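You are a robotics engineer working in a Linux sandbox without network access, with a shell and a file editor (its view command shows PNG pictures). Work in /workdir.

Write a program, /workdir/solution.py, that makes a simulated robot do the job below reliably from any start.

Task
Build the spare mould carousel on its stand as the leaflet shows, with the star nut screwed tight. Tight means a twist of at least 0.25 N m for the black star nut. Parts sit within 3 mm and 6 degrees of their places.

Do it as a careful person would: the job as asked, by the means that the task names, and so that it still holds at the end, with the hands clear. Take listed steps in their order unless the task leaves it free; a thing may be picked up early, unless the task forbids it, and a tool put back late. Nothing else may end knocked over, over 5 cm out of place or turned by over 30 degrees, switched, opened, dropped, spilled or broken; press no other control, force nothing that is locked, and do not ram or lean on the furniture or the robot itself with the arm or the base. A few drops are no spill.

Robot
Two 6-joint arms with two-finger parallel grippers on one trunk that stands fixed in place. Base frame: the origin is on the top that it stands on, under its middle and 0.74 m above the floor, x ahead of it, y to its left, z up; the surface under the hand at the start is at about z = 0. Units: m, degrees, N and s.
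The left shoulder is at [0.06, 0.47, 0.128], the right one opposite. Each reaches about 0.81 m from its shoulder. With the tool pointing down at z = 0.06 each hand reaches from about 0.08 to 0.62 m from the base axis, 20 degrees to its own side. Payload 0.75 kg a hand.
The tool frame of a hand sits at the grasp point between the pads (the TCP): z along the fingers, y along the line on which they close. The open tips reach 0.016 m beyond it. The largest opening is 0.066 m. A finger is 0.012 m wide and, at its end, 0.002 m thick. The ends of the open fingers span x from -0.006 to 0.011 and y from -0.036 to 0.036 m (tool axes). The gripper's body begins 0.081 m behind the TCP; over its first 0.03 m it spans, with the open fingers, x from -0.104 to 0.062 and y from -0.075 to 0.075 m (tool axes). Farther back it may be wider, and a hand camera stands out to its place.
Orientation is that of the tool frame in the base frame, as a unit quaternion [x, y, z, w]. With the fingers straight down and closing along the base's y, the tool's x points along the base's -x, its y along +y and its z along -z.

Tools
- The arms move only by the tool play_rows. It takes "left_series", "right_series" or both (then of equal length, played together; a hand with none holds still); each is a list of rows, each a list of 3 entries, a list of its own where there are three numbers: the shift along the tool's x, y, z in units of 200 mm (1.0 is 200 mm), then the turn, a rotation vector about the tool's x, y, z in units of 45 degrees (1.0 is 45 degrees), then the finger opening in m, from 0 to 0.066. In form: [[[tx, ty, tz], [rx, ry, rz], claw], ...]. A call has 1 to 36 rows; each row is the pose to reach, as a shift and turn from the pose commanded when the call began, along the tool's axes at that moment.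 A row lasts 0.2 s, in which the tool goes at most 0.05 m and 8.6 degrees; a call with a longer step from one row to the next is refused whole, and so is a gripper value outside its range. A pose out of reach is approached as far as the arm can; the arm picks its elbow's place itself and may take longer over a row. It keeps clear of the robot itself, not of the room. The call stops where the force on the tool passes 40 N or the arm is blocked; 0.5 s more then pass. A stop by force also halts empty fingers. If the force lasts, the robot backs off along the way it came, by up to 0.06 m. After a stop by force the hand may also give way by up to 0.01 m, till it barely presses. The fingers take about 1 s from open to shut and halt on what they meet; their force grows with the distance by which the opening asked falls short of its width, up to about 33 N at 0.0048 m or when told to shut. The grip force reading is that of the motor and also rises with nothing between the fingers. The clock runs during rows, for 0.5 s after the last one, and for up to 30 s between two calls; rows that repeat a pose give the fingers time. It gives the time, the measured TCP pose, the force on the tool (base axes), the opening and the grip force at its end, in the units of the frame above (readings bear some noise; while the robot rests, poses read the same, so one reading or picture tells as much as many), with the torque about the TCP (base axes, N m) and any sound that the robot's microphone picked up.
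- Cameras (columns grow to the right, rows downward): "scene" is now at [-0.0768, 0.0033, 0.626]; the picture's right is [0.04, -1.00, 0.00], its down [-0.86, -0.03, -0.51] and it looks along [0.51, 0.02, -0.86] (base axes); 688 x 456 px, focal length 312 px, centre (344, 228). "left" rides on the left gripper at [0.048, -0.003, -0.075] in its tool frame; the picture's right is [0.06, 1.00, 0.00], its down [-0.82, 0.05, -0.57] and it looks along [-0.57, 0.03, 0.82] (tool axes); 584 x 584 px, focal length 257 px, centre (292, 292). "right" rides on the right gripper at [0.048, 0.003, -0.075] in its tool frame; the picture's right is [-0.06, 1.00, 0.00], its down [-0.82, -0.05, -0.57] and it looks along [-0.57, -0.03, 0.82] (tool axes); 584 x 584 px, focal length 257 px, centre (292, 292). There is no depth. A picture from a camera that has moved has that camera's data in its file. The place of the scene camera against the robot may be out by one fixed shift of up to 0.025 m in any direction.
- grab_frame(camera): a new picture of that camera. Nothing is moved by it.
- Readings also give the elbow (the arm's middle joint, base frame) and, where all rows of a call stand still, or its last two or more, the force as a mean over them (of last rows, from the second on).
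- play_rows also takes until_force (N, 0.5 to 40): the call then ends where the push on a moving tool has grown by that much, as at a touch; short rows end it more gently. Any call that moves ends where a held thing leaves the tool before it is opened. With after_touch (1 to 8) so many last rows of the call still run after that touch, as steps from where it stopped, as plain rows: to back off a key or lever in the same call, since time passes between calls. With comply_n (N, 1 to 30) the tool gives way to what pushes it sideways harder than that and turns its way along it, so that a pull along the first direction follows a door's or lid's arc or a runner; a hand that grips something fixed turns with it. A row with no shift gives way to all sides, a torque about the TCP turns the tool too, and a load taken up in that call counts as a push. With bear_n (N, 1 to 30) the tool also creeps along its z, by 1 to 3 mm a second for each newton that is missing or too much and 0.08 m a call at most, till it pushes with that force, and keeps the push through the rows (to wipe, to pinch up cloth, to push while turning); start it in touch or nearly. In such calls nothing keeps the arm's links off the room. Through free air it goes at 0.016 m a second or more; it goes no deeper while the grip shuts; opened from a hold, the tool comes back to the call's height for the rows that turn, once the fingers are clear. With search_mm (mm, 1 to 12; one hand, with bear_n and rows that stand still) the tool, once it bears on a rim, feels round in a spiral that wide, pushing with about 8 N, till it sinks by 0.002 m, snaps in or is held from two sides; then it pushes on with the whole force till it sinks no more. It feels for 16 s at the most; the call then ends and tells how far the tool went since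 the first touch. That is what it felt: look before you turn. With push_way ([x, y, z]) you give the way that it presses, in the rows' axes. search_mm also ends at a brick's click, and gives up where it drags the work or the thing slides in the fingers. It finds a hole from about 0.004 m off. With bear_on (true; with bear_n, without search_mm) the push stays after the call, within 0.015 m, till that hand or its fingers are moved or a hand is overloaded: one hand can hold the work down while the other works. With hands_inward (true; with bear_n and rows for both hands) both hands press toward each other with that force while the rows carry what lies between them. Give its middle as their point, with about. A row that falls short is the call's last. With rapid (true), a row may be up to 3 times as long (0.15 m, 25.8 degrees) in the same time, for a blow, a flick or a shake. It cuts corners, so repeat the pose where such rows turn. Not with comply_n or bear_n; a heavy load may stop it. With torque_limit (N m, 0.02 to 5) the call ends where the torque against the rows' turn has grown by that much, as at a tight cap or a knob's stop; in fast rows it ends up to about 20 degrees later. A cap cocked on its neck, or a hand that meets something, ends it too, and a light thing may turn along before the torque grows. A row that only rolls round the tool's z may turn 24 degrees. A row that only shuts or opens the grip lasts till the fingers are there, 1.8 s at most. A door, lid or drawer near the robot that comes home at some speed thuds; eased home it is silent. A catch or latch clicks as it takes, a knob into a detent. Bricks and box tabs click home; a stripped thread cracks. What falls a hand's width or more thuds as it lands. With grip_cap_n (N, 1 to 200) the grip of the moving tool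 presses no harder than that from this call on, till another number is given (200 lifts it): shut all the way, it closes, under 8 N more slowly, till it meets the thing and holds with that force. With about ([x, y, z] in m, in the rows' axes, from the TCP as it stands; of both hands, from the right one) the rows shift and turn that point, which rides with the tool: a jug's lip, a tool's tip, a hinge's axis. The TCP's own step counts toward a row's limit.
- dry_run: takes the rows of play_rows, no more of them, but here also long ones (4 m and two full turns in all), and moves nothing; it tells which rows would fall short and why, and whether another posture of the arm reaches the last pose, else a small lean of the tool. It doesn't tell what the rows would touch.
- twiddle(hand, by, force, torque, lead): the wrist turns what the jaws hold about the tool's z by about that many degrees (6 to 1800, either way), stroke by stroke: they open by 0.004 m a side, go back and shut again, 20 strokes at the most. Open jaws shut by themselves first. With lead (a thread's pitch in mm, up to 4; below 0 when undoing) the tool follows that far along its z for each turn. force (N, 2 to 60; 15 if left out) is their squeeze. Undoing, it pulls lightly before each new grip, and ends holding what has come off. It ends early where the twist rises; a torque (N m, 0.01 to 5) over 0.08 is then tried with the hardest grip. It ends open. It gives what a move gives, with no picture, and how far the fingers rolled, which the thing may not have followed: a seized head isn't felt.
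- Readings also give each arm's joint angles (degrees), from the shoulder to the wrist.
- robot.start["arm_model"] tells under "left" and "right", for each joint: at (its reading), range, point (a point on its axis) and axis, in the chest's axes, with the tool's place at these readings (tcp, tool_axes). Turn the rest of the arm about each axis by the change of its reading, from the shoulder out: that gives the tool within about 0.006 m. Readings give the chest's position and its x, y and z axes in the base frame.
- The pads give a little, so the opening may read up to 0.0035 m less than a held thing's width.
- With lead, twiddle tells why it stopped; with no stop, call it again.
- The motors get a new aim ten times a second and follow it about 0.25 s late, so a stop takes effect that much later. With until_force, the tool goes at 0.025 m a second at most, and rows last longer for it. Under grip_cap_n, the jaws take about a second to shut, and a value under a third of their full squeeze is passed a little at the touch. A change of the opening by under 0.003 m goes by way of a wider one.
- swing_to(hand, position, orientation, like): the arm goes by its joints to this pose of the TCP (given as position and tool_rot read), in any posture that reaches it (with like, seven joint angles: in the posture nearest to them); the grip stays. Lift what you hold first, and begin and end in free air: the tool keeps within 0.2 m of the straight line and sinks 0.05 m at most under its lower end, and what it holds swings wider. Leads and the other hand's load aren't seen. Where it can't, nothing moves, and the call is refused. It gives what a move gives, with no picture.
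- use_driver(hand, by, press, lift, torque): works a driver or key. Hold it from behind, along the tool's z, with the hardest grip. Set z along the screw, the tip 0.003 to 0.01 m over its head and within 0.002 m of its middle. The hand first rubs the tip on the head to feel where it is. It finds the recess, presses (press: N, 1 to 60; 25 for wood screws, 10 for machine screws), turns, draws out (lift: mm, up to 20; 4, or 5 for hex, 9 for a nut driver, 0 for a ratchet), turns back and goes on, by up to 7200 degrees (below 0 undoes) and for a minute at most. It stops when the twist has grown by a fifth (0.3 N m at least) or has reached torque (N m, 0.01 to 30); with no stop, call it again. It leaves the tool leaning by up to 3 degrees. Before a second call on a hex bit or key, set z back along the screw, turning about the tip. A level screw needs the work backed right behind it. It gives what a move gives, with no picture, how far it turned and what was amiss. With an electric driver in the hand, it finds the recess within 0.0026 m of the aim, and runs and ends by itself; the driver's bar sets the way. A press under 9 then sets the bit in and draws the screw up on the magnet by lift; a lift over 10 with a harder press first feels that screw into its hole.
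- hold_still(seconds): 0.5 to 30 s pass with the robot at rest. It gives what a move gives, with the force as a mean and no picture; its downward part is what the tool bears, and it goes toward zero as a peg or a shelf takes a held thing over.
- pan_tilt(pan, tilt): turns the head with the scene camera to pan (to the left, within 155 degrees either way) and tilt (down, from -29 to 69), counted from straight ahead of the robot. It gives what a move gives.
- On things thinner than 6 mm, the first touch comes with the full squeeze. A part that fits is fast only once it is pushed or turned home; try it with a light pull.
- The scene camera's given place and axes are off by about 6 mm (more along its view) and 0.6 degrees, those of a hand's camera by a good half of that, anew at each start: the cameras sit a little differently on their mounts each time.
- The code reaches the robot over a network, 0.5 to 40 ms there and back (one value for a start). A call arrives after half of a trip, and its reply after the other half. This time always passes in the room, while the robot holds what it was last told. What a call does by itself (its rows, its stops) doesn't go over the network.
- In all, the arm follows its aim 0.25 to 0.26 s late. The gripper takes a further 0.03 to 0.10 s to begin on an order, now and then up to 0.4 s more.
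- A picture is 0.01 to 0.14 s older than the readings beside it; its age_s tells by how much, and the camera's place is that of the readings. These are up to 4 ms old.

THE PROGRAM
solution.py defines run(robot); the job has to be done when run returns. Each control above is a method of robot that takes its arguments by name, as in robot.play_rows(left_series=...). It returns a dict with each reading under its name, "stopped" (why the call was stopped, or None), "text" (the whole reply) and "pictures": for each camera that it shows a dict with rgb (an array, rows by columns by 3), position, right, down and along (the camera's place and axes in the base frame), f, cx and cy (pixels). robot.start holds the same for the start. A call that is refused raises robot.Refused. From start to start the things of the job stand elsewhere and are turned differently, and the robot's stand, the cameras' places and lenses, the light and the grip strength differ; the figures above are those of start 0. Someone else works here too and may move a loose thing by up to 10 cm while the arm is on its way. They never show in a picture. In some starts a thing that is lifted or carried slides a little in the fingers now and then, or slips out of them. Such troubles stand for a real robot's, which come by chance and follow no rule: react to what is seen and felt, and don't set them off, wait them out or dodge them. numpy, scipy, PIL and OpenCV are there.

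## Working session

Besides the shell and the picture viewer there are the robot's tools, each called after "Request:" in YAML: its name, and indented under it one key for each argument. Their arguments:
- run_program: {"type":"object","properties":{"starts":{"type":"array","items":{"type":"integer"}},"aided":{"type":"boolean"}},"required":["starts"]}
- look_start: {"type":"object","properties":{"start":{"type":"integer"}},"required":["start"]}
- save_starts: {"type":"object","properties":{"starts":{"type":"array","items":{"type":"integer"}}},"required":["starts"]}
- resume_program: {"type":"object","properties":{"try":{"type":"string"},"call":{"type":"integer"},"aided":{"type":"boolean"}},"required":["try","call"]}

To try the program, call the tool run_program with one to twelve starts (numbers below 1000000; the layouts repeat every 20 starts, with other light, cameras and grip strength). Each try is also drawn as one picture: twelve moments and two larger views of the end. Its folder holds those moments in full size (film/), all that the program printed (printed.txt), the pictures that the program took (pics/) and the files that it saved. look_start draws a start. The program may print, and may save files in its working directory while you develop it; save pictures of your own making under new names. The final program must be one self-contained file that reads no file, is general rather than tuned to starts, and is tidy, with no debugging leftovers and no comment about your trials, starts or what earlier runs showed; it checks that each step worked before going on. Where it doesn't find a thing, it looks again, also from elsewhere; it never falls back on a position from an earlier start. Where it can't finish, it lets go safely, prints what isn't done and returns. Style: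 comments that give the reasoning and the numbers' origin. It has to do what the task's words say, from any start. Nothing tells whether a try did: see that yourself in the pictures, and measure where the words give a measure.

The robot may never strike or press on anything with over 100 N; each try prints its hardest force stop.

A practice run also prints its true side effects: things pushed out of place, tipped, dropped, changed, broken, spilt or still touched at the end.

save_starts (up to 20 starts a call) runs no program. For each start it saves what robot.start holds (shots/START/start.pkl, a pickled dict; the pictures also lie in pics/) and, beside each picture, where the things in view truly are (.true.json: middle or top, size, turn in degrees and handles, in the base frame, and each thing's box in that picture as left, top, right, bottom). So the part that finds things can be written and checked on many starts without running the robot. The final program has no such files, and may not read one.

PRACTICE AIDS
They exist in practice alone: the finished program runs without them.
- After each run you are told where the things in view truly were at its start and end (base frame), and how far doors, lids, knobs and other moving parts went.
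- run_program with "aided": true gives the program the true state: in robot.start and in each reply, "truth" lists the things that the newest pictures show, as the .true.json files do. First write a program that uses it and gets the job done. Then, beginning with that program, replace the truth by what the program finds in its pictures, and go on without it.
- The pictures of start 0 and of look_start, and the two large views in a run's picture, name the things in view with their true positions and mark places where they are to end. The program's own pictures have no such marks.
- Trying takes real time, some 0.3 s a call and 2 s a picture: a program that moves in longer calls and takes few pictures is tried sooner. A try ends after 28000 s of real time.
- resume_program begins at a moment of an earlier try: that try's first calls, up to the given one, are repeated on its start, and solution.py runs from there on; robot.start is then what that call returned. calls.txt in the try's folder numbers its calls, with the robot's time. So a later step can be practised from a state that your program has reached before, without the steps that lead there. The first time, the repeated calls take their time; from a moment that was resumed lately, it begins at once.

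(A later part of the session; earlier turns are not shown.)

```bash
cd /workdir && cat src/e_world.py
```

```text
# ---------------------------------------------------------------------------------------------------------------------
# The map of the bench
# ---------------------------------------------------------------------------------------------------------------------

# How far a thing may be from its first guess: in tilt about x and y and in turn (degrees), then along x, y and z.
FLAT = (0.15, 0.15, 20, 0.05, 0.05, 0.3 * MM)   # it stands on the bench
PROPPED = (8, 8, 20, 0.05, 0.05, 5 * MM)        # it lies, and may lean on something
FITTED = (1.5, 1.5, 20, 2 * MM, 2 * MM, 2 * MM) # it was put into the carousel
BENCH = np.array([(-0.1, -0.68), (0.8, 0.68)])  # the corners of what the arms can reach
PARTS_AREA = np.array([(-0.06, -0.56), (0.72, 0.56)])  # the part of it between the arms' feet and the side leaflets


def weights(slack):
    return 1 / np.r_[np.radians(slack[:3]), slack[3:]]


class Thing:
    """A thing for as long as it stays in one place."""

    def __init__(self, shape, T, slack, expected):
        self.shape, self.slack, self.step = shape, slack, np.zeros(6)
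        self.expected = expected     # there was a reason to think it here before it was seen
        self.sure = False            # a near picture has borne that out, or a first sighting, which may be of a look-alike
        self.fixed = shape is STAND  # it cannot move, whatever a picture seems to show
        self.pivot = pose(at=carry(T, shape.middle[None])[0])
        self.local = inverse(self.pivot) @ T
        self.sightings = []
        self.doubts = 0  # pictures in a row that should have shown it and did not
        self.strays = 0  # pictures in a row that showed it a little elsewhere

    @property
    def T(self):
        return self.pivot @ nudge(self.step) @ self.local

    @property
    def middle(self):
        return self.pivot[:3, 3] + self.step[3:]


class Clutter:
    """The heights of all that is not on the map by name. Space is free once a camera has looked through it."""
    CELL = 0.008
    LEVELS = np.array([0, 10, 20, 35, 50, 70, 100, 130, 170, 220, 290]) * MM  # the leaflets end below the last

    def __init__(self):
        x, y = (np.arange(a, b, self.CELL) for a, b in BENCH.T)
        self.points = lattice(x, y, self.LEVELS).reshape(len(x), len(y), -1, 3)
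        self.free = np.zeros(self.points.shape[:3], bool)
        self.suspect = np.zeros(self.points.shape[:2], bool)
        self.field = None

    def carve(self, view, depths):
        """depths: how far the sight is clear at each pixel, 0 where it ends on something unknown."""
        local = carry(inverse(view.T), self.points.reshape(-1, 3)).reshape(self.points.shape)
        uv = view.pixels(local)
        seen = view.inside(uv) & (local[..., 2] > 0.05) & ~view.at(view.fingers, uv)
        clear = view.at(depths, uv)
        self.free |= seen & (local[..., 2] < clear)
        self.suspect |= (seen & (clear == 0))[..., 0]
        self.field = None

    def heights(self):
        """Nothing here overhangs, so a column is free from its lowest free level on; two in a row must agree."""
        free = self.free.copy()
        free[..., :-1] &= self.free[..., 1:]
        free[..., 0] |= ~self.suspect
        free[..., -1] = True
        return self.LEVELS[free.argmax(2)]

    def distance(self, points):
        if self.field is None:
            self.field = ndimage.distance_transform_edt(self.heights()[..., None] <= np.arange(56) * self.CELL, self.CELL)
        index = (points - np.r_[BENCH[0], 0]) / self.CELL
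        return ndimage.map_coordinates(self.field, np.moveaxis(index, -1, 0), order=1, mode='nearest') - self.CELL / 2


class World:
    """Where the things are, and the calibration that makes all pictures of them agree."""
    KIT = {STAND: 1, PLATE: 1, RACK: 1, BELL: 1, CUP: 5, RING: 1, NUT: 1, EJECTOR: 5}
    # How far the arms' errors may go: the joints' offsets and flex, and the mount once the fingers have placed it.
    ARM_SLACK = np.r_[[2.5] * 6, 1e-3, 0.1, 0.1, 0.4, 0.4, 1e-3, np.radians([0.25] * 3), [0.5 * MM] * 3]
    SCENE_SLACK = (0.7, 0.7, 0.7, 0.015, 0.015, 0.015)

    def __init__(self, arms):
        self.arms = arms
        self.things = []   # those that are there now
        self.history = []  # these and those that have been moved since; their sightings still calibrate
        self.clutter = Clutter()
        self.scene_step = np.zeros(6)  # the head stays put, so all its pictures are off alike

    def all(self, shape):
        return [t for t in self.things if t.shape is shape]

    def add(self, shape, T, slack, expected=True):
        self.things.append(Thing(shape, T, slack, expected))
        self.history.append(self.things[-1])
        return self.things[-1]

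    def solids(self, without=()):
        return [(t.shape, t.T) for t in self.things if t not in without]

    def screens(self, view, shape, middle, without=(), extra=0.0):
        """The things that may stand between the camera and a thing there."""
        ray = middle - view.T[:3, 3]
        found = []
        for other, T in self.solids(without) + view.held:
            to = carry(T, other.middle[None])[0] - view.T[:3, 3]
            share = np.clip(to @ ray / (ray @ ray), 0, 1)
            if length(to - share * ray) < other.reach + share * (shape.reach + extra):
                found.append((other, T))
        return found

    # -- calibration

    def adjust(self):
        """Least squares over the arms' errors, each picture's own error and the things' poses."""
        marks = [t for t in self.history if t.sightings]
        pairs = [(k, s) for k, t in enumerate(marks) for s in t.sightings]
        if not pairs:
            return
        sightings, mark_of = [s for _, s in pairs], np.array([k for k, _ in pairs])
        views = list({s.view: 0 for s in sightings})
        view_of = np.array([views.index(s.view) for s in sightings])
        arm_of = np.array([self.arms.index(v.arm) if v.arm else 0 for v in views])
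        step_ids = np.array([k + 1 if v.arm else 0 for k, v in enumerate(views)])
        first_view, first_mark = 36, 36 + 6 * (len(views) + 1)
        x = np.concatenate([a.errors for a in self.arms] + [self.scene_step] + [v.step for v in views] + [t.step for t in marks])
        prior = np.concatenate([1 / self.ARM_SLACK] * 2 + [weights(self.SCENE_SLACK)]
                               + [weights((0.12,) * 3 + (0.6 * MM,) * 3) / (1 + 6 * v.load) for v in views]
                               + [weights(t.slack) for t in marks]) ** 2
        columns = np.hstack([18 * arm_of[view_of, None] + np.arange(18), first_view + 6 * step_ids[view_of, None] + np.arange(6),
                             first_mark + 6 * mark_of[:, None] + np.arange(6)])
        seen, roots = np.array([s.seen for s in sightings]), np.array([s.root for s in sightings])
        pivots, places = np.array([t.pivot for t in marks]), np.array([t.local for t in marks])
        riders = [(arm, [k for k, v in enumerate(views) if v.arm is arm]) for arm in self.arms]

        def misses(x):
            cameras = np.array([v.given for v in views])
            for k, (arm, own) in enumerate(riders):
                arm.errors = x[18 * k:18 * k + 18]
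                if own:
                    joints = arm.true(np.array([views[i].joints for i in own]), [views[i].load for i in own])
                    cameras[own] = arm.forward(joints) @ arm.mount
            cameras = cameras @ nudge(x[first_view:first_mark].reshape(-1, 6)[step_ids])
            mapped = inverse(pivots @ nudge(x[first_mark:].reshape(-1, 6)) @ places)
            return (roots @ step_of(mapped[mark_of] @ cameras[view_of] @ seen)[..., None])[..., 0]

        def slopes(x, miss):
            """Each sighting depends on 30 unknowns, so all those of one kind can be probed at once."""
            found = np.zeros((len(sightings), 6, 30))
            for k in range(30):
                probe = x.copy()
                probe[columns[:, k]] += 1e-6
                found[..., k] = (misses(probe) - miss) / 1e-6
            return sparse.csr_matrix((found.ravel(), np.repeat(columns, 6, 0).ravel(), 30 * np.arange(miss.size + 1)),
                                     (miss.size, len(x)))

        for round_ in range(6):
            miss = misses(x)
            if round_ % 3 == 0:
                slope = slopes(x, miss)
            trust = np.repeat(1 / (1 + (miss ** 2).sum(1) / 16), 6)  # a sighting 4 sigma off counts half
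            normal = (slope.T @ sparse.diags(trust) @ slope).toarray() + np.diag(prior)
            x = x - np.linalg.solve(normal, slope.T @ (trust * miss.ravel()) + prior * x)
        for s, miss in zip(sightings, misses(x)):
            s.miss = length(miss)
        steps = x[first_view:first_mark].reshape(-1, 6)
        self.scene_step = steps[0]
        for view, k in zip(views, step_ids):
            view.step = steps[k]
            view.place()
        for thing, step in zip(marks, x[first_mark:].reshape(-1, 6)):
            thing.step = step

    def align(self, view):
        """Turn a camera whose arm is not calibrated yet till the things' colours fall on the picture's."""
        skins = [view.skin(t.shape, t.T) for t in self.things]
        skins = [(carry(inverse(view.T), p[::1 + len(p) // 40]), c[::1 + len(p) // 40]) for p, c in skins if len(p) > 10]
        best = np.zeros(3)
        for reach, pitch in ((7.5, 1.5), (1.5, 0.3)):
            turns = best + np.radians(lattice(*[span(reach, pitch)] * 3))
            poses = inverse(nudge(np.c_[turns, np.zeros_like(turns)]))
            score = sum(view.colour_match(view.pixels(carry(poses, p)), c) for p, c in skins) - 5 * length(turns) ** 2
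            best = turns[score.argmax()]
        view.step = np.r_[best, 0, 0, 0]
        view.place()

    # -- seeing

    def track(self, view, thing, reach=0.009):
        """Look for a thing about where the map has it. None if too little of it is in sight to tell."""
        local = carry(inverse(view.T), thing.middle[None])
        if local[0, 2] < 0.02 or not view.inside(view.pixels(local), -thing.shape.reach / local[0, 2] * view.f)[0]:
            return None
        others = self.screens(view, thing.shape, thing.middle, [thing], reach)
        pitch = max(2 * length(local[0]) / view.f, reach / 8)
        shifts = lattice(span(reach, pitch), span(reach, pitch), [0])
        score, T = best_shift(view, thing.shape, thing.T, shifts, others)
        sighting = fit(view, thing.shape, T, others, slack=tuple(np.hypot(thing.slack, (2, 2, 0, 0, 0, 0.006))))
        if not sighting or sighting.shown < 0.25:
            return None
        if thing.slack is PROPPED and sighting.edges < 0.7 and sighting.range < 0.32 and sighting.shown > 0.6:
            # Seen end on, a lean one way looks much like the opposite one. So a pose in doubt is sought anew, and
            # the more the new one differs, the better it has to fit.
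            fresh = self.fit_anyhow(view, thing.shape, carry(thing.T, thing.shape.mark[2][None])[0], thing)
            if fresh and fresh.merit > sighting.merit + 0.1 + angle(fresh.T[:3, 2], thing.T[:3, 2]) / 400:
                return fresh
        return sighting

    def vanished(self, view, thing):
        """Whether the picture shows the bench where the thing should be."""
        points, _ = view.skin(thing.shape, thing.T, self.screens(view, thing.shape, thing.middle, [thing]))
        return len(points) > 0.15 * len(thing.shape.skin) and view.at(view.colour['bench'], view.project(points)).mean() > 0.5

    def cover(self, view, grow):
        return view.cover(self.solids() + view.held, grow)

    def lacking(self, view, shape):
        """Whether there is more to find. A doubtful thing from an earlier picture does not end the search."""
        counted = [t for t in self.all(shape) if t.sure or t.expected or t.sightings and t.sightings[0].view is view]
        return len(counted) + sum(s is shape for s, _ in view.held) < self.KIT[shape]

    def seeds(self, view, shape, known):
        """Rays to patches of the shape's colour that lie on the bench and that no known thing accounts for."""
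        colour, radius, mark = shape.mark
        eye = view.T[:3, 3]
        z = carry(shape.rests[0][0], mark[None])[0, 2]
        x, y = (np.arange(a, b, 0.004) for a, b in PARTS_AREA.T)
        local = carry(inverse(view.T), lattice(x, y, [z]))
        uv = view.pixels(local)
        patch = view.at(view.colour[colour] & ~known & ~view.fingers, uv) & view.inside(uv) & (local[:, 2] > 0.03)
        patch &= length(local) < 2 * (eye[2] - z)  # seen from under 30 degrees, things are too much alike
        size = max(3, int(1.6 * radius / 0.004))
        share = ndimage.gaussian_filter(patch.reshape(len(x), len(y)).astype(np.float32), size / 3, mode='constant')
        found, ground = [], view.colour['bench'] | known | view.fingers
        for i, j in zip(*np.nonzero((share == ndimage.maximum_filter(share, size)) & (share > 0.15))):
            # A drawing on a leaflet has no bench round it.
            if view.at(ground, view.project(circle(1.3 * radius + 0.01, 24) + [x[i], y[j], 0])).mean() > 0.4:
                found.append((share[i, j], np.array([x[i], y[j], z]) - eye))
        return [ray for _, ray in sorted(found, key=lambda f: -f[0])[:12]]

    def identify(self, view, shape, ray):
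        """The best sighting of the shape in any of its ways to lie, with its patch of colour on this ray."""
        eye, reach = view.T[:3, 3], 0.008 + 0.15 * shape.reach
        pitch = max(1.5 * length(ray) / view.f, reach / 6)
        shifts, coarse = (lattice(span(reach, p), span(reach, p), [0]) for p in (pitch, reach / 2))
        others = self.screens(view, shape, eye + ray, extra=shape.reach)
        fits = []
        for rests in shape.rests:
            marks = carry(rests, shape.mark[2][None])[:, 0]
            starts = pose(at=(eye + ray * (marks[:, 2:] - eye[2]) / ray[2] - marks) * [1, 1, 0]) @ rests
            uv = view.project(carry(starts, shape.skin[::2])[:, None] + coarse[:, None])
            rough = view.colour_match(uv, shape.colours[::2]).max(1)
            if rough.max() > 0.4:
                fits.append(best_fit(view, shape, starts[np.argsort(-rough)[:10]], shifts, others, 2, slack=(5, 5, 10, 0.02, 0.02, 0.01)))
        return max((s for s in fits if s and s.shown > 0.45), key=lambda s: s.merit, default=None)

    def detect(self, view, shape):
        """Put the things of this shape on the map that the picture shows for the first time."""
        known = self.cover(view, 2) > 0
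        for ray in self.seeds(view, shape, known):
            if not self.lacking(view, shape):
                break
            if view.at(known, view.project(view.T[None, :3, 3] + ray))[0]:
                continue
            sighting = self.identify(view, shape, ray)
            if sighting and self.convincing(sighting, known):
                self.enter(sighting)
                known = self.cover(view, 2) > 0

    @staticmethod
    def convincing(sighting, known):
        """A true part is all there is in its place: just outside its outline the bench shows, or a known thing."""
        view = sighting.view
        inner, outer = (view.cover([(sighting.shape, sighting.T)], grow) > 0 for grow in (2, 5))
        band = outer & ~inner & ~known & ~view.fingers
        return (sighting.edges > 0.6 and sighting.colours > 0.65 and sighting.shown > 0.45
                and (band & view.colour['bench']).sum() >= 0.7 * band.sum() - 10)

    def detect_fallen(self, view, shape):
        """A part that has fallen may lie any way up and on anything. It is sought wherever its colour is unexplained."""
        colour, radius, _ = shape.mark
        eye = view.T[:3, 3]
        covered = [t for t in self.things if t.fixed and t.shape is RING]
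        alike = [(s, T) for s, T in self.solids(covered) + view.held if colour in (s.mark[0], *s.colours)]
        patch = ndimage.binary_opening(view.colour[colour] & ~view.fingers & (view.cover(alike, 2) == 0), iterations=2)
        labels, _ = ndimage.label(patch)
        areas = np.bincount(labels.ravel())[1:]
        fits = []
        for label in np.argsort(-areas)[:12]:
            middle = np.array(ndimage.center_of_mass(labels == label + 1))[::-1]
            ray = view.T[:3, :3] @ np.r_[(middle - view.centre) / view.f, 1]
            for height in np.arange(0.015, 0.15, 0.03):
                spot = eye + ray * (height - eye[2]) / min(ray[2], -0.4)
                filled = areas[label] / np.pi / (radius * view.f / length(spot - eye)) ** 2
                if 0.15 < filled < 3 and ray[2] < -0.4 and (spot[:2] == np.clip(spot[:2], *PARTS_AREA)).all():
                    fits.append(self.fit_anyhow(view, shape, spot))
        known = self.cover(view, 2) > 0
        best = max((s for s in fits if s and self.convincing(s, known)), key=lambda s: s.merit, default=None)
        if best:
            self.enter(best)

    def gap(self, shape, poses, itself=None):
        """How far a part at each pose is from resting on something; below 0 it is sunk in the bench or in a thing."""
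        hull = carry(poses, shape.hull[::2])
        gaps, middle = hull[..., 2], hull.reshape(-1, 3).mean(0)
        for other, T in self.solids([itself]):
            if other.distance(carry(inverse(T), middle[None]))[0] < 2.5 * shape.reach:
                gaps = np.minimum(gaps, other.distance(carry(inverse(T), hull)))
        return gaps.min(-1)

    def fit_anyhow(self, view, shape, spot, itself=None):
        """The best sighting of a part that rests any way up, with its patch of colour about at this spot."""
        k = np.arange(160)  # a spiral of axes over the sphere, about 16 degrees apart
        turns = turn('z', 137.5 * k) @ turn('y', np.degrees(np.arccos(1 - k / 79.5)))
        if shape.period:
            turns = (turns[:12 if shape is PLATE else None, None] @ turn('z', np.arange(0, shape.period, 15))).reshape(-1, 4, 4)
        starts = pose(at=spot) @ turns @ pose(at=-shape.mark[2])
        starts = starts[abs(self.gap(shape, starts, itself)) < 0.016]
        if not len(starts):
            return None
        aside = span(0.4, 0.08) * shape.mark[1]
        shifts, others = lattice(aside, aside, [0]) @ view.T[:3, :3].T, self.screens(view, shape, spot, [itself])
        uv = view.project(carry(starts, shape.skin[::2])[:, None] + shifts[::3, None])
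        rough = view.colour_match(uv, shape.colours[::2]).max(1)
        if rough.max() < (0.35 if itself else 0.55):
            return None
        return best_fit(view, shape, starts[np.argsort(-rough)[:40]], shifts, others, 5,
                        allowed=lambda T: -6 * MM < self.gap(shape, T, itself) < 0.01,
                        slack=(12, 12, 12, 0.02, 0.02, 0.02), reaches=(8, 5, 3.5, 2.5, 2, 2))

    def enter(self, sighting, expected=False):
        """A new thing. If it stands flat, the bench fixes its height and tilt."""
        shape, T = sighting.shape, sighting.T
        flat = aligned(T, UP * np.sign(T[2, 2]))
        flat[2, 3] = shape.height * (T[2, 2] < 0)
        if shape is not EJECTOR and angle(T[:3, 2], flat[:3, 2]) < 6 and abs(T[2, 3] - flat[2, 3]) < 0.004 + 0.04 * sighting.range:
            thing = self.add(shape, flat, FLAT, expected)
        else:
            thing = self.add(shape, T, PROPPED, expected)
        thing.sightings.append(sighting)
        return thing

    def carve(self, view):
        bench = cv2.erode(cv2.morphologyEx(view.colour['bench'].astype(np.uint8), cv2.MORPH_CLOSE, np.ones((2, 2))), np.ones((3, 3)))
        self.clutter.carve(view, np.where(bench > 0, 9, self.cover(view, 4)))

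    def observe(self, view, wanted=None, thorough=False):
        """Bring the map and the calibration up to date with a picture. Returns the things' sightings in it.

        wanted: a thing that has to show in this picture, if it is still there
        thorough: also look for parts that do not lie on the bench in one of their usual ways
        """
        if not view.arm:
            view.step = self.scene_step
            view.place()
        for thing in list(self.things):
            sighting = self.track(view, thing)
            if sighting and sighting.good:
                thing.doubts, thing.sure = 0, thing.sure or sighting.range < 0.42
                # The sharpest sightings are kept, and the newest.
                thing.sightings = sorted(thing.sightings, key=lambda s: s.range * (s.view.arm is not None))[:9] + [sighting]
            elif thing is wanted:
                self.things.remove(thing)
            elif sighting and not thing.fixed:
                thing.doubts += sighting.shown > 0.6 and sighting.range < 0.4
                if self.vanished(view, thing) or thing.doubts > np.clip(len(thing.sightings) - 1, 0, 2):
                    self.things.remove(thing)
        self.adjust()
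        count = len(self.history)
        for thing, sighting in self.seen_in(view).items():
            clear = thing is wanted or sighting.edges > 0.7 and sighting.range < 0.32
            thing.strays = thing.strays + clear if sighting.miss > 6 else 0
            if sighting.miss > 6 and clear and not thing.fixed and thing.shape is not RACK:
                thing.sightings.remove(sighting)
                thing.sure = False
                # It has been nudged, or was mistaken. A part in its seat seldom moves, so that takes two pictures.
                if thing.strays > (thing.slack is FITTED and thing is not wanted):
                    self.things.remove(thing)
                    self.enter(sighting, expected=True)
        for shape in self.KIT:
            if self.lacking(view, shape):
                self.detect(view, shape)
            if thorough and shape in MASS and self.lacking(view, shape):
                self.detect_fallen(view, shape)
        if len(self.history) > count:
            self.adjust()
        return self.seen_in(view)

    def seen_in(self, view):
        return {t: t.sightings[-1] for t in self.things if t.sightings and t.sightings[-1].view is view}
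```

```bash
cd /workdir && sed -n 1,330p src/g_job.py
```

```text
# ---------------------------------------------------------------------------------------------------------------------
# The job
# ---------------------------------------------------------------------------------------------------------------------

ORDER = (RING, PLATE, CUP, EJECTOR, BELL, NUT)
# Poses of the left hand (x, y, z, yaw, pitch), mirrored for the right one. All are higher than anything on the bench.
PARKED = (0.27, 0.43, 0.3, 0, 0)  # out of the scene camera's sight of the parts and out of the other arm's way
LOOKOUTS = ((0.33, 0.14, 0.23, -50, 10), (0.45, 0.3, 0.22, 0, 0), (0.3, 0.34, 0.22, 20, -10), (0.16, 0.17, 0.22, -100, 0))


# The nut sinks 1.5 mm a turn. It runs with under 0.08 N m till it meets the bell; then the twist grows by 0.013 N m a
# degree. It is pulled to nearly twice the 0.25 N m asked for, since the torque is reckoned from the motors.
THREAD, SNUG, TIGHT = 1.5 * MM, 0.2, 0.48
ROLL = 165  # how far the last joint is turned either way; its stop is at about 175 degrees


def stance(arm, x, y, z, yaw, pitch):
    return shift(x, -arm.side * y, z) @ pointing(-arm.side * yaw, pitch)


def seats_on(shape, T, base):
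    """The seats of a shape on what carries it: the plate for the cups, a cup for an ejector, else the stand."""
    if shape is CUP:  # its spigot is 7 mm long, as the plate is thick
        return [Seat(T @ shift(x * MM, y * MM), 0.02, [7 * MM], base=base) for x, y in CUP_SEATS]
    if shape is EJECTOR:
        # The fingers do not fit into the cup, so it slides down the last 38 mm, led by 13 mm of its stem in the hole.
        return [Seat(T @ shift(z=(17 - 51) * MM), 0.089, [51 * MM], 38 * MM, base)]
    # Heights (mm) over the bench: of the seat, and of the part's foot where it meets the post's shoulder (118), the
    # pin (73), the cups' rims (107) or the thread (142). The bell's bore begins 38 mm over its foot.
    z, *gates = {RING: (50.2, 118), PLATE: (60.2, 118, 73), BELL: (73, 107, 118 - 38), NUT: (122.8, 142)}[shape]
    drop = 6 * MM if shape is NUT else 0.0  # the nut meets the thread 10 mm over its seat, so this presses it on lightly
    return [Seat(T @ shift(z=z * MM), STAND.height + (8 - z) * MM, [(g - z) * MM for g in gates], drop, base)]


class Plan:
    def __init__(self, cost, thing=None, arm=None, grip=None, tool=None, play=None, seats=None):
        self.cost, self.thing, self.arm, self.grip, self.tool, self.play, self.seats = cost, thing, arm, grip, tool, play, seats


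class Job:
    def __init__(self, robot):
        self.robot = robot
        self.arms = [Arm(robot, 'left'), Arm(robot, 'right')]
        self.world = World(self.arms)
        self.out = None    # the arm that is over the bench
        self.failed = []   # the tool's poses of grasps that came to nothing
        self.missing = 0   # how many things the last search left unfound
        self.idle = 0      # how many steps have been taken since the carousel last grew
        self.in_vain = 0   # how many searches in a row have found nothing
        self.surveyed = self.tight = False
        self.mats = {}     # the mat's colour in each camera
        for name, picture in robot.start['pictures'].items():
            view = View(picture)
            self.mats[name] = view.bench
            for arm in self.arms:
                if arm.name == name:
                    arm.bracket, _ = find_mount(view, arm)

    def say(self, *words):
        pass

    def noted(self, view, seen):
        pass

    def checkpoint(self, tag=''):
        pass

    # -- looking

    def picture(self, arm=None):
        name = arm.name if arm else 'scene'
        view = View(self.robot.grab_frame(camera=name)['pictures'][name], self.mats[name])
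        if arm:
            view.hold(arm)
        return view

    def look(self, arm=None, wanted=None, thorough=False):
        """Take a picture, measure what the hand holds, and update the map. Returns the sightings of the map's things."""
        view = self.picture(arm)
        if arm and arm.part:
            self.measure_held(view, arm)
        seen = self.world.observe(view, wanted, thorough)
        if arm:
            arm.fix = view.tool @ inverse(arm.forward(arm.true(arm.read, arm.load)))
        self.world.carve(view)
        self.noted(view, seen)
        view.fade()
        return seen

    def measure_held(self, view, arm):
        """The jaws fix a part across; it may still have slid along the pads or swung about them."""
        pads = view.tool @ pose(at=PAD - 0.006 * UP)
        part = inverse(pads) @ view.tool @ arm.in_hand
        others = self.world.solids()
        best = fit(view, arm.part, pads @ part, others, slack=(1.5, 2, 2, 1.5 * MM, MM, 1.5 * MM), about=pads)
        for swing, slide in ((5, 0.005), (45, 0.014)):
            if best and best.edges > 0.82:
                break
            shifts = lattice(span(slide, 0.001 + slide / 14), [0], span(slide, 0.001 + slide / 14)) @ pads[:3, :3].T
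            slid = best_fit(view, arm.part, pads @ turn('y', span(swing, 5)) @ part, shifts, others,
                            slack=(2, 4, 4, 3 * MM, MM, 3 * MM), about=pads, reaches=(8, 5, 3, 2, 2))
            if slid and slid.edges > (best.edges + 0.06 if best else 0):  # a slide has to be borne out clearly
                best = slid
        self.say('held', best and (round(best.edges, 2), round(best.colours, 2), step_of(inverse(arm.in_hand) @ inverse(view.tool) @ best.T) * K))
        arm.measured = best is not None and best.edges > 0.55  # in the fingers' shadow, colours tell little
        if arm.measured:
            arm.in_hand = inverse(view.tool) @ best.T
            view.held = [(arm.part, best.T)]

    def survey(self):
        """Map the bench and calibrate: first from the head, then from each hand."""
        for arm in self.arms:
            arm.follow(np.linspace(arm.read, arm.joints_for(stance(arm, *PARKED)), 30)[1:])
        self.robot.pan_tilt(pan=0, tilt=60)
        views = [self.picture()]
        self.noted(views[0], self.world.observe(views[0]))
        for arm in self.arms:
            for k, lookout in enumerate(LOOKOUTS):
                arm.follow(np.linspace(arm.read, arm.joints_for(stance(arm, *lookout)), 30)[1:])
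                views.append(self.picture(arm))
                if k < 2 and self.world.things:
                    self.world.align(views[-1])
                self.noted(views[-1], self.world.observe(views[-1]))
            arm.follow(np.linspace(arm.read, arm.joints_for(stance(arm, *PARKED)), 30)[1:])
        for view in views:
            self.world.carve(view)
            view.fade()
        self.surveyed = True

    def overlook(self, point, height, away=0.0, thorough=False):
        """Look at a point from this height, and from about this far away on the level, with the arm that does it best."""
        yaws, aways = lattice(np.arange(0, 360, 20), [0, 0.08, 0.16]).T
        # The camera looks 35 degrees off the fingers. 15 degrees off them, the point shows just clear of their tips.
        pitches = np.degrees(np.arctan2(aways, height - point[2])) - 15
        eyes = pose(at=point * [1, 1, 0] + height * UP) @ turn('z', yaws) @ shift(-aways)
        tools = eyes @ pointing(0, pitches) @ pose(at=-self.arms[0].mount[:3, 3])
        hidden = sum(shape.hides(carry(inverse(T), eyes[:, :3, 3]), carry(inverse(T), point[None])[0])
                     for shape, T in self.world.solids() if shape.distance(carry(inverse(T), point[None]))[0] > 0)
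        costs = np.array([np.where(self.planner().room(arm, tools, OPEN) < 1, np.inf, arm.strain(arm.backward(tools)))
                          + 15 * abs(aways - away) + hidden + 0.3 * (arm is not self.out) for arm in self.arms])
        if np.isfinite(costs.min()):
            k, j = np.unravel_index(costs.argmin(), costs.shape)
            self.arms[k].claw = OPEN
            self.travel(self.arms[k], tools[j])
            self.look(self.arms[k], thorough=thorough)

    def confirm(self):
        """Look down on all that is on the map but not for sure, and strike off what is not there."""
        for thing in list(self.world.things):
            if thing in self.world.things and not thing.sure:
                steep = any(angle(s.view.T[:3, 3] - thing.middle, UP) < 12 for s in thing.sightings)
                self.overlook(thing.middle, 0.26, 0.08 * steep)  # a look-alike gives itself away from another side
            if thing in self.world.things and not thing.sure:
                self.say('STRUCK OFF', thing.shape.name, thing.middle)
                self.world.things.remove(thing)

    def lost(self):
        return [shape for shape, count in World.KIT.items() for _ in range(count - len(self.world.all(shape)))]

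    def search(self):
        """Look for what is not on the map: round the hand, in the carousel, from the head, then all over the bench."""
        self.say('SEARCH', [s.name for s in self.lost()])
        before, away = len(self.lost()), 0.16 * (self.in_vain % 2)  # a second search looks from the side

        def look_at(point):
            if self.lost():
                self.overlook(point * [1, 1, 0], 0.28, away, thorough=True)
                self.confirm()

        if self.out:
            look_at(self.out.tool[:3, 3])
        if self.lost() and self.best(STAND):
            for shape in set(self.lost()) & set(ORDER):
                for seat in self.vacant(shape):
                    self.world.add(shape, seat.T, FITTED)  # a part that slips over its seat may well fall into it
            self.overlook(self.best(STAND).middle, 0.28)
            self.world.things = [t for t in self.world.things if t.sightings]
            look_at(self.best(STAND).middle)
        if self.lost():
            self.park()
            self.look()
            self.confirm()
        for point in lattice([0.15, 0.33, 0.5], [0, -0.2, 0.2, -0.4, 0.4], [0]):
            look_at(point)
        self.in_vain = self.in_vain + 1 if len(self.lost()) >= before else 0
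        self.missing = len(self.lost())

    # -- moving

    def planner(self, *without):
        return Planner(self.world, self.world.solids(without))

    def park(self):
        if self.out:
            self.travel(self.out, stance(self.out, *PARKED))
            self.out = None

    def travel(self, arm, goal):
        if self.out is not arm:
            self.park()
        self.out = arm
        arm.fix = pose()
        # When nothing else has worked for some steps, the margins round the gripper are used up.
        arm.follow(self.planner().way(arm, goal, -0.1 * np.clip(self.idle - 3, 0, 3)))

    def settle(self, arm, goal, point, tolerance, free=True):
        """Bring the tool to a pose till this point of it is there. Each move ends about 0.7 mm off, at random."""
        for _ in range(6):
            miss = (carry(arm.tool, point[None]) - carry(goal, point[None]))[0]
            if length(miss * [1, 1, 0.5]) < tolerance and length(step_of(inverse(goal) @ arm.tool)[:3]) < np.radians(1):
                break
            arm.follow(arm.line(arm.tool, goal), speed=0.06, learn=free)
            tolerance *= 1.1

    # -- what is where

    def best(self, shape):
        return max(self.world.all(shape), key=lambda t: sum(s.merit / s.range for s in t.sightings), default=None)

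    def seats(self, shape):
        """The places of the parts of this shape in the carousel, as far as it stands."""
        bases = self.seated(PLATE) if shape is CUP else self.seated(CUP) if shape is EJECTOR else [self.best(STAND)]
        return [seat for base in bases if base for seat in seats_on(shape, base.T, base)]

    @staticmethod
    def sits(thing, seat):
        """Whether a part is at a seat. Once it is down, the fit holds it closer than the cameras can measure; one that
        has caught on a rim is higher by 5 mm or leans by 8 degrees at least."""
        off = inverse(seat.T) @ thing.T
        x, y, z = (off @ shift(z=thing.shape.height))[:3, 3] - UP * thing.shape.height
        turned = thing.shape is PLATE and abs(wrap(heading(off[:3, 0]), 72)) > 3
        most = 15 * MM if thing.shape is NUT else 3 * MM  # the nut counts once it is on the thread
        return thing.fixed and np.hypot(x, y) < 0.02 or (np.hypot(x, y) < 4 * MM and -6 * MM < z < most
                                                         and angle(off[:3, 2], UP) < 5 and not turned)

    def seated(self, shape):
        seats = self.seats(shape)
        return [t for t in self.world.all(shape) if any(self.sits(t, s) for s in seats)]

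    def vacant(self, shape):
        return [s for s in self.seats(shape) if not any(self.sits(t, s) for t in self.world.all(shape))]

    def loose(self, shape):
        seated = self.seated(shape)
        return [t for t in self.world.all(shape) if t not in seated]

    # -- plans

    def place_costs(self, arm, shape, seats, grip, planner):
        """For each side from which a part may be gripped, the least cost of setting it on one of the seats."""
        count = len(planner.turns(shape))
        costs = planner.places(arm, shape, seats, grip.pose, grip.width, turn('z', np.arange(0, 360, 6 if shape is PLATE else 15)))[1].min(0)
        if shape is PLATE and seats[0].base:  # only five of its turns fit the pin
            return np.tile(costs.reshape(5, -1).min(0), 5)
        return np.full(count, costs.min())

    def picks(self, arm, thing, grip, play):
        """The best pose of the tool for each side, and its cost; what has failed before is tried last."""
        rest = thing.T if thing.shape.period else level(thing.T)
        tools, costs = (a[0] for a in self.planner(thing).picks(arm, thing.shape, rest[None], grip, play))
        for tool in self.failed:
            gap = step_of(inverse(tool) @ tools)
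            costs += 3 * ((length(gap[:, 3:]) < 0.02) & (length(gap[:, :3]) < 0.6))
        return tools, costs + 1.5 * (play < PLAYS[0])

    def plan(self, things, seats):
        """The best way to take one of these things to one of these seats."""
        shape, best = things[0].shape, Plan(np.inf)
        for arm in self.arms:
            for grip in GRIPS[shape]:
                if not grip.final or grip.cost > best.cost:
                    continue
                onward = self.place_costs(arm, shape, seats, grip, self.planner(*things[:len(things) == 1]))
                if grip.cost + onward.min() >= best.cost:
                    continue
                for thing in things:
                    for play in PLAYS:
                        tools, costs = self.picks(arm, thing, grip, play)
                        costs = costs + onward + 0.3 * (arm is not self.out) + 2 * (not thing.sure)
                        if costs.min() < best.cost:
                            best = Plan(costs.min(), thing, arm, grip, tools[costs.argmin()], play, seats)
        return best

    def stops(self, shape, near, without=(), rests=None):
        """Seats on open places of the bench, away from the carousel, in each way that the part may be laid."""
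        points = lattice(np.arange(0.08, 0.56, 0.02), np.arange(-0.4, 0.41, 0.02), [0.02])
        points = points[length((points - self.best(STAND).middle)[:, :2]) > 0.19]
        room = self.planner(*without).distance(points, 0.1) - shape.reach
        merit = np.where(room > 0.012, np.minimum(room, 0.05) - 0.03 * length(points - near), -np.inf)
        if rests is None and shape is EJECTOR:
            rests = shape.rests[0][::3]
        elif rests is None:
            rests = np.vstack([pose()[None]] + [r[::3] for r in shape.rests[1:] if len(r) > 1])
        stops = []
        for _ in range(10):
            if np.isfinite(merit.max()):
                spot = points[merit.argmax()]
                stops += [Seat(pose(at=(spot - carry(r, shape.middle[None])[0]) * [1, 1, 0]) @ r, 0.03, drop=0.5 * MM) for r in rests]
                merit[length(points - spot) < 0.09] = -np.inf
        if not stops:
            raise Trouble(f'there is no room for the {shape.name}')
        return stops

    def plan_move(self, thing, seats, future=()):
        """The best way to lay a part down elsewhere or otherwise, so that it can be taken to its seat from there."""
        shape = thing.shape
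        stops = self.stops(shape, thing.middle, [thing])
        poses = np.array([s.T for s in stops])
        now, later = self.planner(thing), Planner(self.world, self.world.solids([thing]) + list(future))
        onward = 12 + 10 * (poses[:, 2, 2] < 0.9)  # if it cannot go on from there, upright is nearer to it than lying
        best = Plan(np.inf)
        for arm in self.arms:
            for grip in [g for g in GRIPS[shape] if g.final and (g.cost < 1 or shape is not EJECTOR)]:
                final = self.place_costs(arm, shape, seats, grip, later).min()
                if np.isfinite(final):
                    onward = np.minimum(onward, final + later.picks(arm, shape, poses, grip)[1].min(1))
        for arm in self.arms:
            for grip in GRIPS[shape]:
                for play in PLAYS:
                    tools, costs = self.picks(arm, thing, grip, play)
                    if costs.min() + onward.min() < best.cost:
                        total = costs.min() + onward + now.places(arm, shape, stops, grip.pose, grip.width)[1].min(1)
                        total += length(poses[:, :3, 3] - thing.middle)
                        if total.min() < best.cost:
                            best = Plan(total.min(), thing, arm, grip, tools[costs.argmin()], play, [stops[total.argmin()]])
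        return best

    # -- handling
```

```bash
cd /workdir && sed -n 331,640p src/g_job.py
```

```text
    def rested(self, thing, T):
        """An ejector that touches only the bench lies as its shape dictates, more exactly than a picture can tell."""
        rest, head = EJECTOR.rests[0][0], EJECTOR.mark[2]
        axis = turn('z', heading(T[:3, 2]))[:3, :3] @ rest[:3, 2]
        if angle(axis, T[:3, 2]) > 7 or self.planner(thing).distance(carry(T, EJECTOR.hull), 0.01).min() < 2 * MM:
            return T
        rot = aligned(T, axis)[:3, :3]
        return pose(rot, np.r_[carry(T, head[None])[0, :2], carry(rest, head[None])[0, 2]] - rot @ head)

    def grasp(self, plan):
        """Go to a part, look at it from near by and shut the fingers on it. It leaves the map for the hand."""
        arm, shape, grip = plan.arm, plan.thing.shape, plan.grip
        claw, before = min(OPEN, grip.width + 2 * plan.play), plan.thing.T
        arm.claw = claw
        self.travel(arm, plan.tool @ shift(z=-grip.hover))
        seen = self.look(arm, plan.thing)
        # The map may have a new entry for it, if it has been moved.
        middle = carry(before, shape.middle[None])[0]
        thing = min((t for t in seen if t.shape is shape), key=lambda t: length(t.middle - middle), default=None)
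        if thing is None or length(thing.middle - middle) > 0.015 or angle(thing.T[:3, 2], before[:3, 2]) > 20:
            raise Trouble(f'the {shape.name} is not where it was')
        if plan.seats and thing in self.seated(shape):
            raise Trouble(f'the {shape.name} is in its seat after all')
        now = pose(aligned(before, thing.T[:3, 2])[:3, :3], thing.T[:3, 3])
        if shape is EJECTOR:
            now = self.rested(thing, now)
        if shape.period:
            now = now @ turn('z', wrap(heading((inverse(now) @ thing.T)[:3, 0]), shape.period))
        in_part = inverse(before) @ plan.tool
        tool = shift(z=max(0, MM - lowest(now @ in_part, claw))) @ now @ in_part  # the fingertips stay off the bench
        room = self.planner(thing).room(arm, tool @ shift(z=-np.array([0, grip.hover / 3])), claw).min()
        self.say('pick', shape.name, 'moved', (tool[:3, 3] - plan.tool[:3, 3]) * 1e3, 'room', room)
        if room < -0.1:
            raise Trouble(f'there is no room at the {shape.name}')
        self.settle(arm, tool @ shift(z=-0.8 * grip.hover), PAD, 1.5 * MM)
        arm.follow(arm.line(arm.tool, tool), speed=0.06)
        self.settle(arm, tool, PAD, 1.2 * MM)
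        self.say('at', (carry(arm.tool, PAD[None]) - carry(tool, PAD[None]))[0] * 1e3)
        arm.grip(0)
        self.say('grip', arm.opening)
        if abs(arm.opening - grip.width) > 5 * MM:
            arm.grip(claw)
            arm.follow(arm.line(arm.tool, tool @ shift(z=-grip.hover)), speed=0.06, learn=False)
            self.look(arm, thing)
            raise Trouble(f'the fingers did not close on the {shape.name}')
        self.world.things.remove(thing)
        arm.part, arm.width, arm.in_hand = shape, arm.opening, inverse(arm.tool) @ now
        arm.in_hand[1, 3] -= carry(arm.in_hand, (in_part @ pose(at=PAD))[None, :3, 3] * UP)[0, 1]  # the jaws centre it

    def aim(self, arm, seats):
        """The seat that the arm can best go to as it holds the part now, and the part's turn on it; or None."""
        shape = arm.part
        turns = turn('z', np.arange(0, 360, 72 if shape is PLATE and seats[0].base else 7.5))
        tools, costs = self.planner().places(arm, shape, seats, inverse(arm.in_hand), arm.width, turns)
        q = np.nan_to_num(arm.backward(tools))
        costs += length(q - arm.read) / 400
        if shape is NUT and seats[0].base:  # the wrist needs room for a long first turn
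            costs += abs(arm.side * q[..., 5] + 0.9 * ROLL) / 40
        k, j = np.unravel_index(costs.argmin(), costs.shape)
        return (seats[k], turns[j]) if np.isfinite(costs.min()) else None

    def place(self, arm, seats):
        """Carry the held part to one of the seats, put it in and let go."""
        shape = arm.part
        for _ in range(3):
            aim, held = self.aim(arm, seats), arm.in_hand
            if not aim:
                raise Trouble(f'the {shape.name} cannot be set as it is held')
            seat, spin = aim
            self.travel(arm, shift(z=seat.entry) @ seat.T @ spin @ inverse(held))
            self.look(arm)
            slid = step_of(inverse(held) @ arm.in_hand)
            if length(slid[3:]) < 5 * MM and length(slid[:3]) < np.radians(8):
                break
        if seat.base and not arm.measured:
            raise Trouble(f'the {shape.name} does not show clearly in the fingers')

        def goal():
            """The seat as the map has it now."""
            fresh = seats_on(shape, seat.base.T, seat.base) if seat.base else [seat]
            return min(fresh, key=lambda s: length(s.T[:3, 3] - seat.T[:3, 3])).T @ spin

        def tool(height, aside=pose()):
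            return shift(z=height) @ goal() @ aside @ inverse(arm.in_hand)

        def sinks(height, aside=pose()):
            """Go down, and tell how far over the seat the part has got."""
            arm.follow(arm.line(arm.tool, tool(height, aside)), speed=0.04, learn=False)
            off = (arm.tool @ arm.in_hand)[:3, 3] - goal()[:3, 3]
            self.say('sinks', height * 1e3, off * 1e3)
            return off[2]

        self.settle(arm, tool(seat.entry), arm.in_hand[:3, 3], 2 * MM)
        # The arm gives 1 mm for each newton, so going 8 mm past a rim presses gently, and the lag tells a catch.
        height = seat.entry
        for k, gate in enumerate(seat.gates):
            asides = turn('z', [1.5, -1.5, 3, -3]) if shape is PLATE and k else pose(at=circle((1.3 + 2.2 * (shape is EJECTOR)) * MM, 5))
            asides = [pose(), pose(), *asides]
            for attempt, aside in enumerate(asides):
                if attempt:
                    self.settle(arm, tool(gate + 3 * MM if k else seat.entry), arm.in_hand[:3, 3], 3 * MM, free=not k)
                    self.look(arm)
                tolerance = (0.8, 1.3 if shape is BELL else 2.8)[k] * MM  # by then the post leads the plate
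                self.settle(arm, tool(gate + 3 * MM, aside), arm.in_hand[:3, 3], tolerance, free=not k)
                height = sinks(max(gate - 9 * MM, seat.drop - MM), aside)
                if height < max(gate - 5.5 * MM, seat.drop + 3 * MM):
                    break
            else:
                arm.follow(arm.line(arm.tool, tool(seat.entry)), speed=0.06, learn=False)
                raise Trouble(f'the {shape.name} does not go in')
        if height > seat.drop + 2 * MM:
            sinks(seat.drop - MM)
        T = goal()
        if shape is NUT and seat.base:
            self.catch_thread(arm)
            T = arm.tool @ arm.in_hand
        thing = self.release(arm, T, FITTED if seat.base else FLAT if seat.T[2, 2] > 0.9 else PROPPED)
        arm.rise(max(0.05, seat.entry - seat.drop))
        seen = self.look(arm)
        self.say('placed', thing in seen, step_of(inverse(T) @ thing.T) * K)

    def lay_down(self, arm):
        """After a mishap on its way the part is laid on the bench: in a usual way, or else just as it hangs."""
        T = arm.tool @ arm.in_hand
        stops = self.stops(arm.part, T[:3, 3])
        if not self.aim(arm, stops):
            height = min(carry(T, arm.part.hull)[:, 2].min(), lowest(arm.tool, OPEN) - 5 * MM)
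            stops = self.stops(arm.part, T[:3, 3], rests=turn('z', np.arange(0, 360, 30)) @ shift(z=-height) @ T)
        self.place(arm, stops)

    def release(self, arm, T, slack):
        thing, arm.part = self.world.add(arm.part, T, slack), None
        arm.grip(min(OPEN, arm.width + 8 * MM))
        return thing

    def catch_thread(self, arm):
        """Turn the nut as it is pressed on. If it binds so soon, it is cocked and has to come off again."""
        start = arm.rolled
        if arm.roll(ROLL - start, 15, torque_limit=SNUG):
            arm.roll(-ROLL - arm.rolled, 15)
            raise Trouble('the star nut is cocked on the thread')

    def tighten(self):
        """Take the nut anew, now on the post's axis, screw it down stroke by stroke and pull it tight."""
        nut, seat = self.seated(NUT)[0], self.seats(NUT)[0]
        ways = [(arm, *self.picks(arm, nut, SCREWING, PLAYS[0])) for arm in self.arms]
        arm, tools, costs = min(ways, key=lambda way: way[2].min() + (way[0] is not self.out))
        if not np.isfinite(costs.min()):
            raise Trouble('there is no way to take the star nut')
        self.grasp(Plan(costs.min(), nut, arm, SCREWING, tools[costs.argmin()], PLAYS[0]))

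        def regrip(turned):
            """The hand follows the nut down. The wrist goes back by whole lobes, so the pads land in hollows again."""
            arm.claw = OPEN
            arm.rows(np.tile(THREAD * turned / 360 * UP, (3, 1)), 0)
            arm.roll(-NUT.period * ((arm.rolled + ROLL) // NUT.period), 22)
            arm.grip(0)

        def height():
            return (arm.tool @ arm.in_hand)[2, 3] - seat.T[2, 3]

        try:
            stroke = 0
            for _ in range(12):  # it takes 7 strokes from the top of the thread
                regrip(stroke)
                stroke = ROLL - arm.rolled
                snug = arm.roll(stroke, 15, torque_limit=SNUG)
                self.say('stroke', stroke, snug, height() * 1e3, arm.opening)
                if snug or height() < -4 * MM:
                    break
            if snug and height() < 6.5 * MM:  # the hand lags the nut by up to 3 mm
                regrip(0)  # this also takes the last stroke's twist off the wrist, so that the limit counts from 0
                before = arm.rolled
                self.tight = arm.roll(70, 2, torque_limit=TIGHT)
                self.say('tight', self.tight, arm.rolled - before, height() * 1e3)
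        finally:
            if arm.part:
                self.release(arm, arm.tool @ arm.in_hand, FITTED)
        arm.rise(0.05)
        self.look(arm)
        self.confirm()
        self.say('nut', [(t.T[:3, 3] - seat.T[:3, 3]) * 1e3 for t in self.seated(NUT)])
        self.tight = self.tight and any(t.T[2, 3] - seat.T[2, 3] < 5.5 * MM for t in self.seated(NUT))
        if not self.tight:
            raise Trouble('the star nut has not come down tight on the bell')

    def carry_out(self, plan):
        self.say('PLAN', plan.thing.shape.name, plan.thing.middle, plan.arm.name, 'tilt', plan.grip.tilt, 'cost', plan.cost, 'final' if plan.seats[0].base else plan.seats[0].T[:3, 3])
        self.failed.append(plan.tool)
        self.grasp(plan)
        plan.arm.rise(0.04)
        self.place(plan.arm, plan.seats)
        self.failed.pop()

    def future(self):
        """The plate and the cups as they will stand."""
        plate = self.seats(PLATE)[0].T
        return [(PLATE, plate)] + [(CUP, s.T) for s in seats_on(CUP, plate, None)]

    def future_seats(self, shape):
        plate, *cups = (T for _, T in self.future())
        bases = [plate @ shift(z=CUP.height)] if shape is CUP else cups if shape is EJECTOR else [self.best(STAND).T]
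        return [seat for T in bases for seat in seats_on(shape, T, self.best(STAND))]

    def in_the_way(self):
        """The loose parts that could not be taken once the plate and the cups stand over them."""
        found, axis = [], self.best(STAND).middle
        for thing in [t for shape in ORDER[2:] for t in self.world.all(shape)]:
            gap = length((carry(thing.T, thing.shape.hull) - axis)[:, :2]).min() - PLATE.radius
            if gap < 0.1:
                later = Planner(self.world, self.world.solids([thing]) + self.future())
                rest = thing.T if thing.shape.period else level(thing.T)
                cost = min(later.picks(arm, thing.shape, rest[None], grip)[1].min()
                           for arm in self.arms for grip in GRIPS[thing.shape] if grip.final and grip.cost < 3.5)
                if gap < 0.005 or cost > 3.5:
                    found.append(thing)
        return found

    def advance(self, shape):
        """One pick and one place towards seating the parts of this shape."""
        if shape in (RING, PLATE):
            for thing in self.in_the_way():
                plan = self.plan_move(thing, self.future_seats(thing.shape), self.future())
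                if plan.thing:
                    return self.carry_out(plan)
        things, seats = self.loose(shape), self.vacant(shape)
        things = [t for t in things if t.middle[2] > 0.06] or things  # one that lies on the carousel may block a seat
        plan = self.plan(things, seats)
        if plan.cost > 7:
            plan = min([plan] + [self.plan_move(t, seats) for t in things], key=lambda p: p.cost + 3 * (p is not plan))
        if not plan.thing:
            for thing in things:  # a closer look may show more room round them
                self.overlook(thing.middle, 0.22, 0.08 * (self.idle % 3))
            raise Trouble(f'there is no way to take the {shape.name}')
        self.carry_out(plan)

    def step(self):
        """Do the next thing that is to be done."""
        if not self.surveyed:
            return self.survey()
        self.checkpoint()
        if self.out and self.out.part:
            return self.lay_down(self.out)
        for lower, upper in ((RING, PLATE), (PLATE, CUP), (CUP, BELL), (BELL, NUT)):
            for thing in self.seated(lower):  # what has a part on it can neither move nor be seen well
                thing.fixed = bool(self.seated(upper))
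                thing.sure |= thing.fixed
        self.confirm()
        shape = next((s for s in ORDER if self.vacant(s)), None)
        self.missing = min(self.missing, len(self.lost()))
        if len(self.lost()) > self.missing or not self.best(STAND) or shape and not self.loose(shape):
            self.search()
        elif shape:
            self.advance(shape)
        elif not self.tight:
            self.tighten()

    def recover(self):
        """After a stop the hand may be in touch with something, and its command is unknown."""
        arm = self.out
        if arm and arm.command is None:
            if not arm.part:
                arm.claw = min(OPEN, arm.opening + 8 * MM)
            arm.rise(0.04)
            arm.take_command()

    def undone(self):
        counts = [(World.KIT[shape] - sum(t.sure for t in self.seated(shape)), shape.name) for shape in ORDER]
        return [f'{count} x {name} not set' for count, name in counts if count > 0] + ['the star nut is not tight'] * (not self.tight)

    def build(self):
        """Go on while there is hope: 15 steps without one more part in its seat, or 2 searches in vain, end it."""
        record = 0
        while self.undone() and self.idle < 15 and self.in_vain < 2:
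            try:
                self.recover()
                self.step()
            except (Trouble, self.robot.Refused) as trouble:
                self.say('TROUBLE', trouble)
                print(f'Trying again: {trouble}.')
            count = sum(len(self.seated(shape)) for shape in ORDER)
            record, self.idle = max(record, count), 0 if count > record else self.idle + 1
        self.leave()
        print('Not done: ' + '; '.join(self.undone()) + '.' if self.undone() else 'The carousel is built and its nut is tight.')

    def leave(self):
        """Take the hand clear. A part that it still holds is lowered till it touches, and let go there."""
        arm = self.out
        try:
            if arm and arm.part:
                down = np.linspace(0, arm.tool[2, 3], 36)[1:, None] * -UP @ arm.tool[:3, :3]
                arm.part = None
                arm.rows(down, 0, until_force=15)
        except (Trouble, self.robot.Refused):
            pass  # the touch ends the rows
        try:
            self.recover()
            self.park()
        except (Trouble, self.robot.Refused) as trouble:
            print(f'The arm is not parked: {trouble}.')


def run(robot):
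    Job(robot).build()
```

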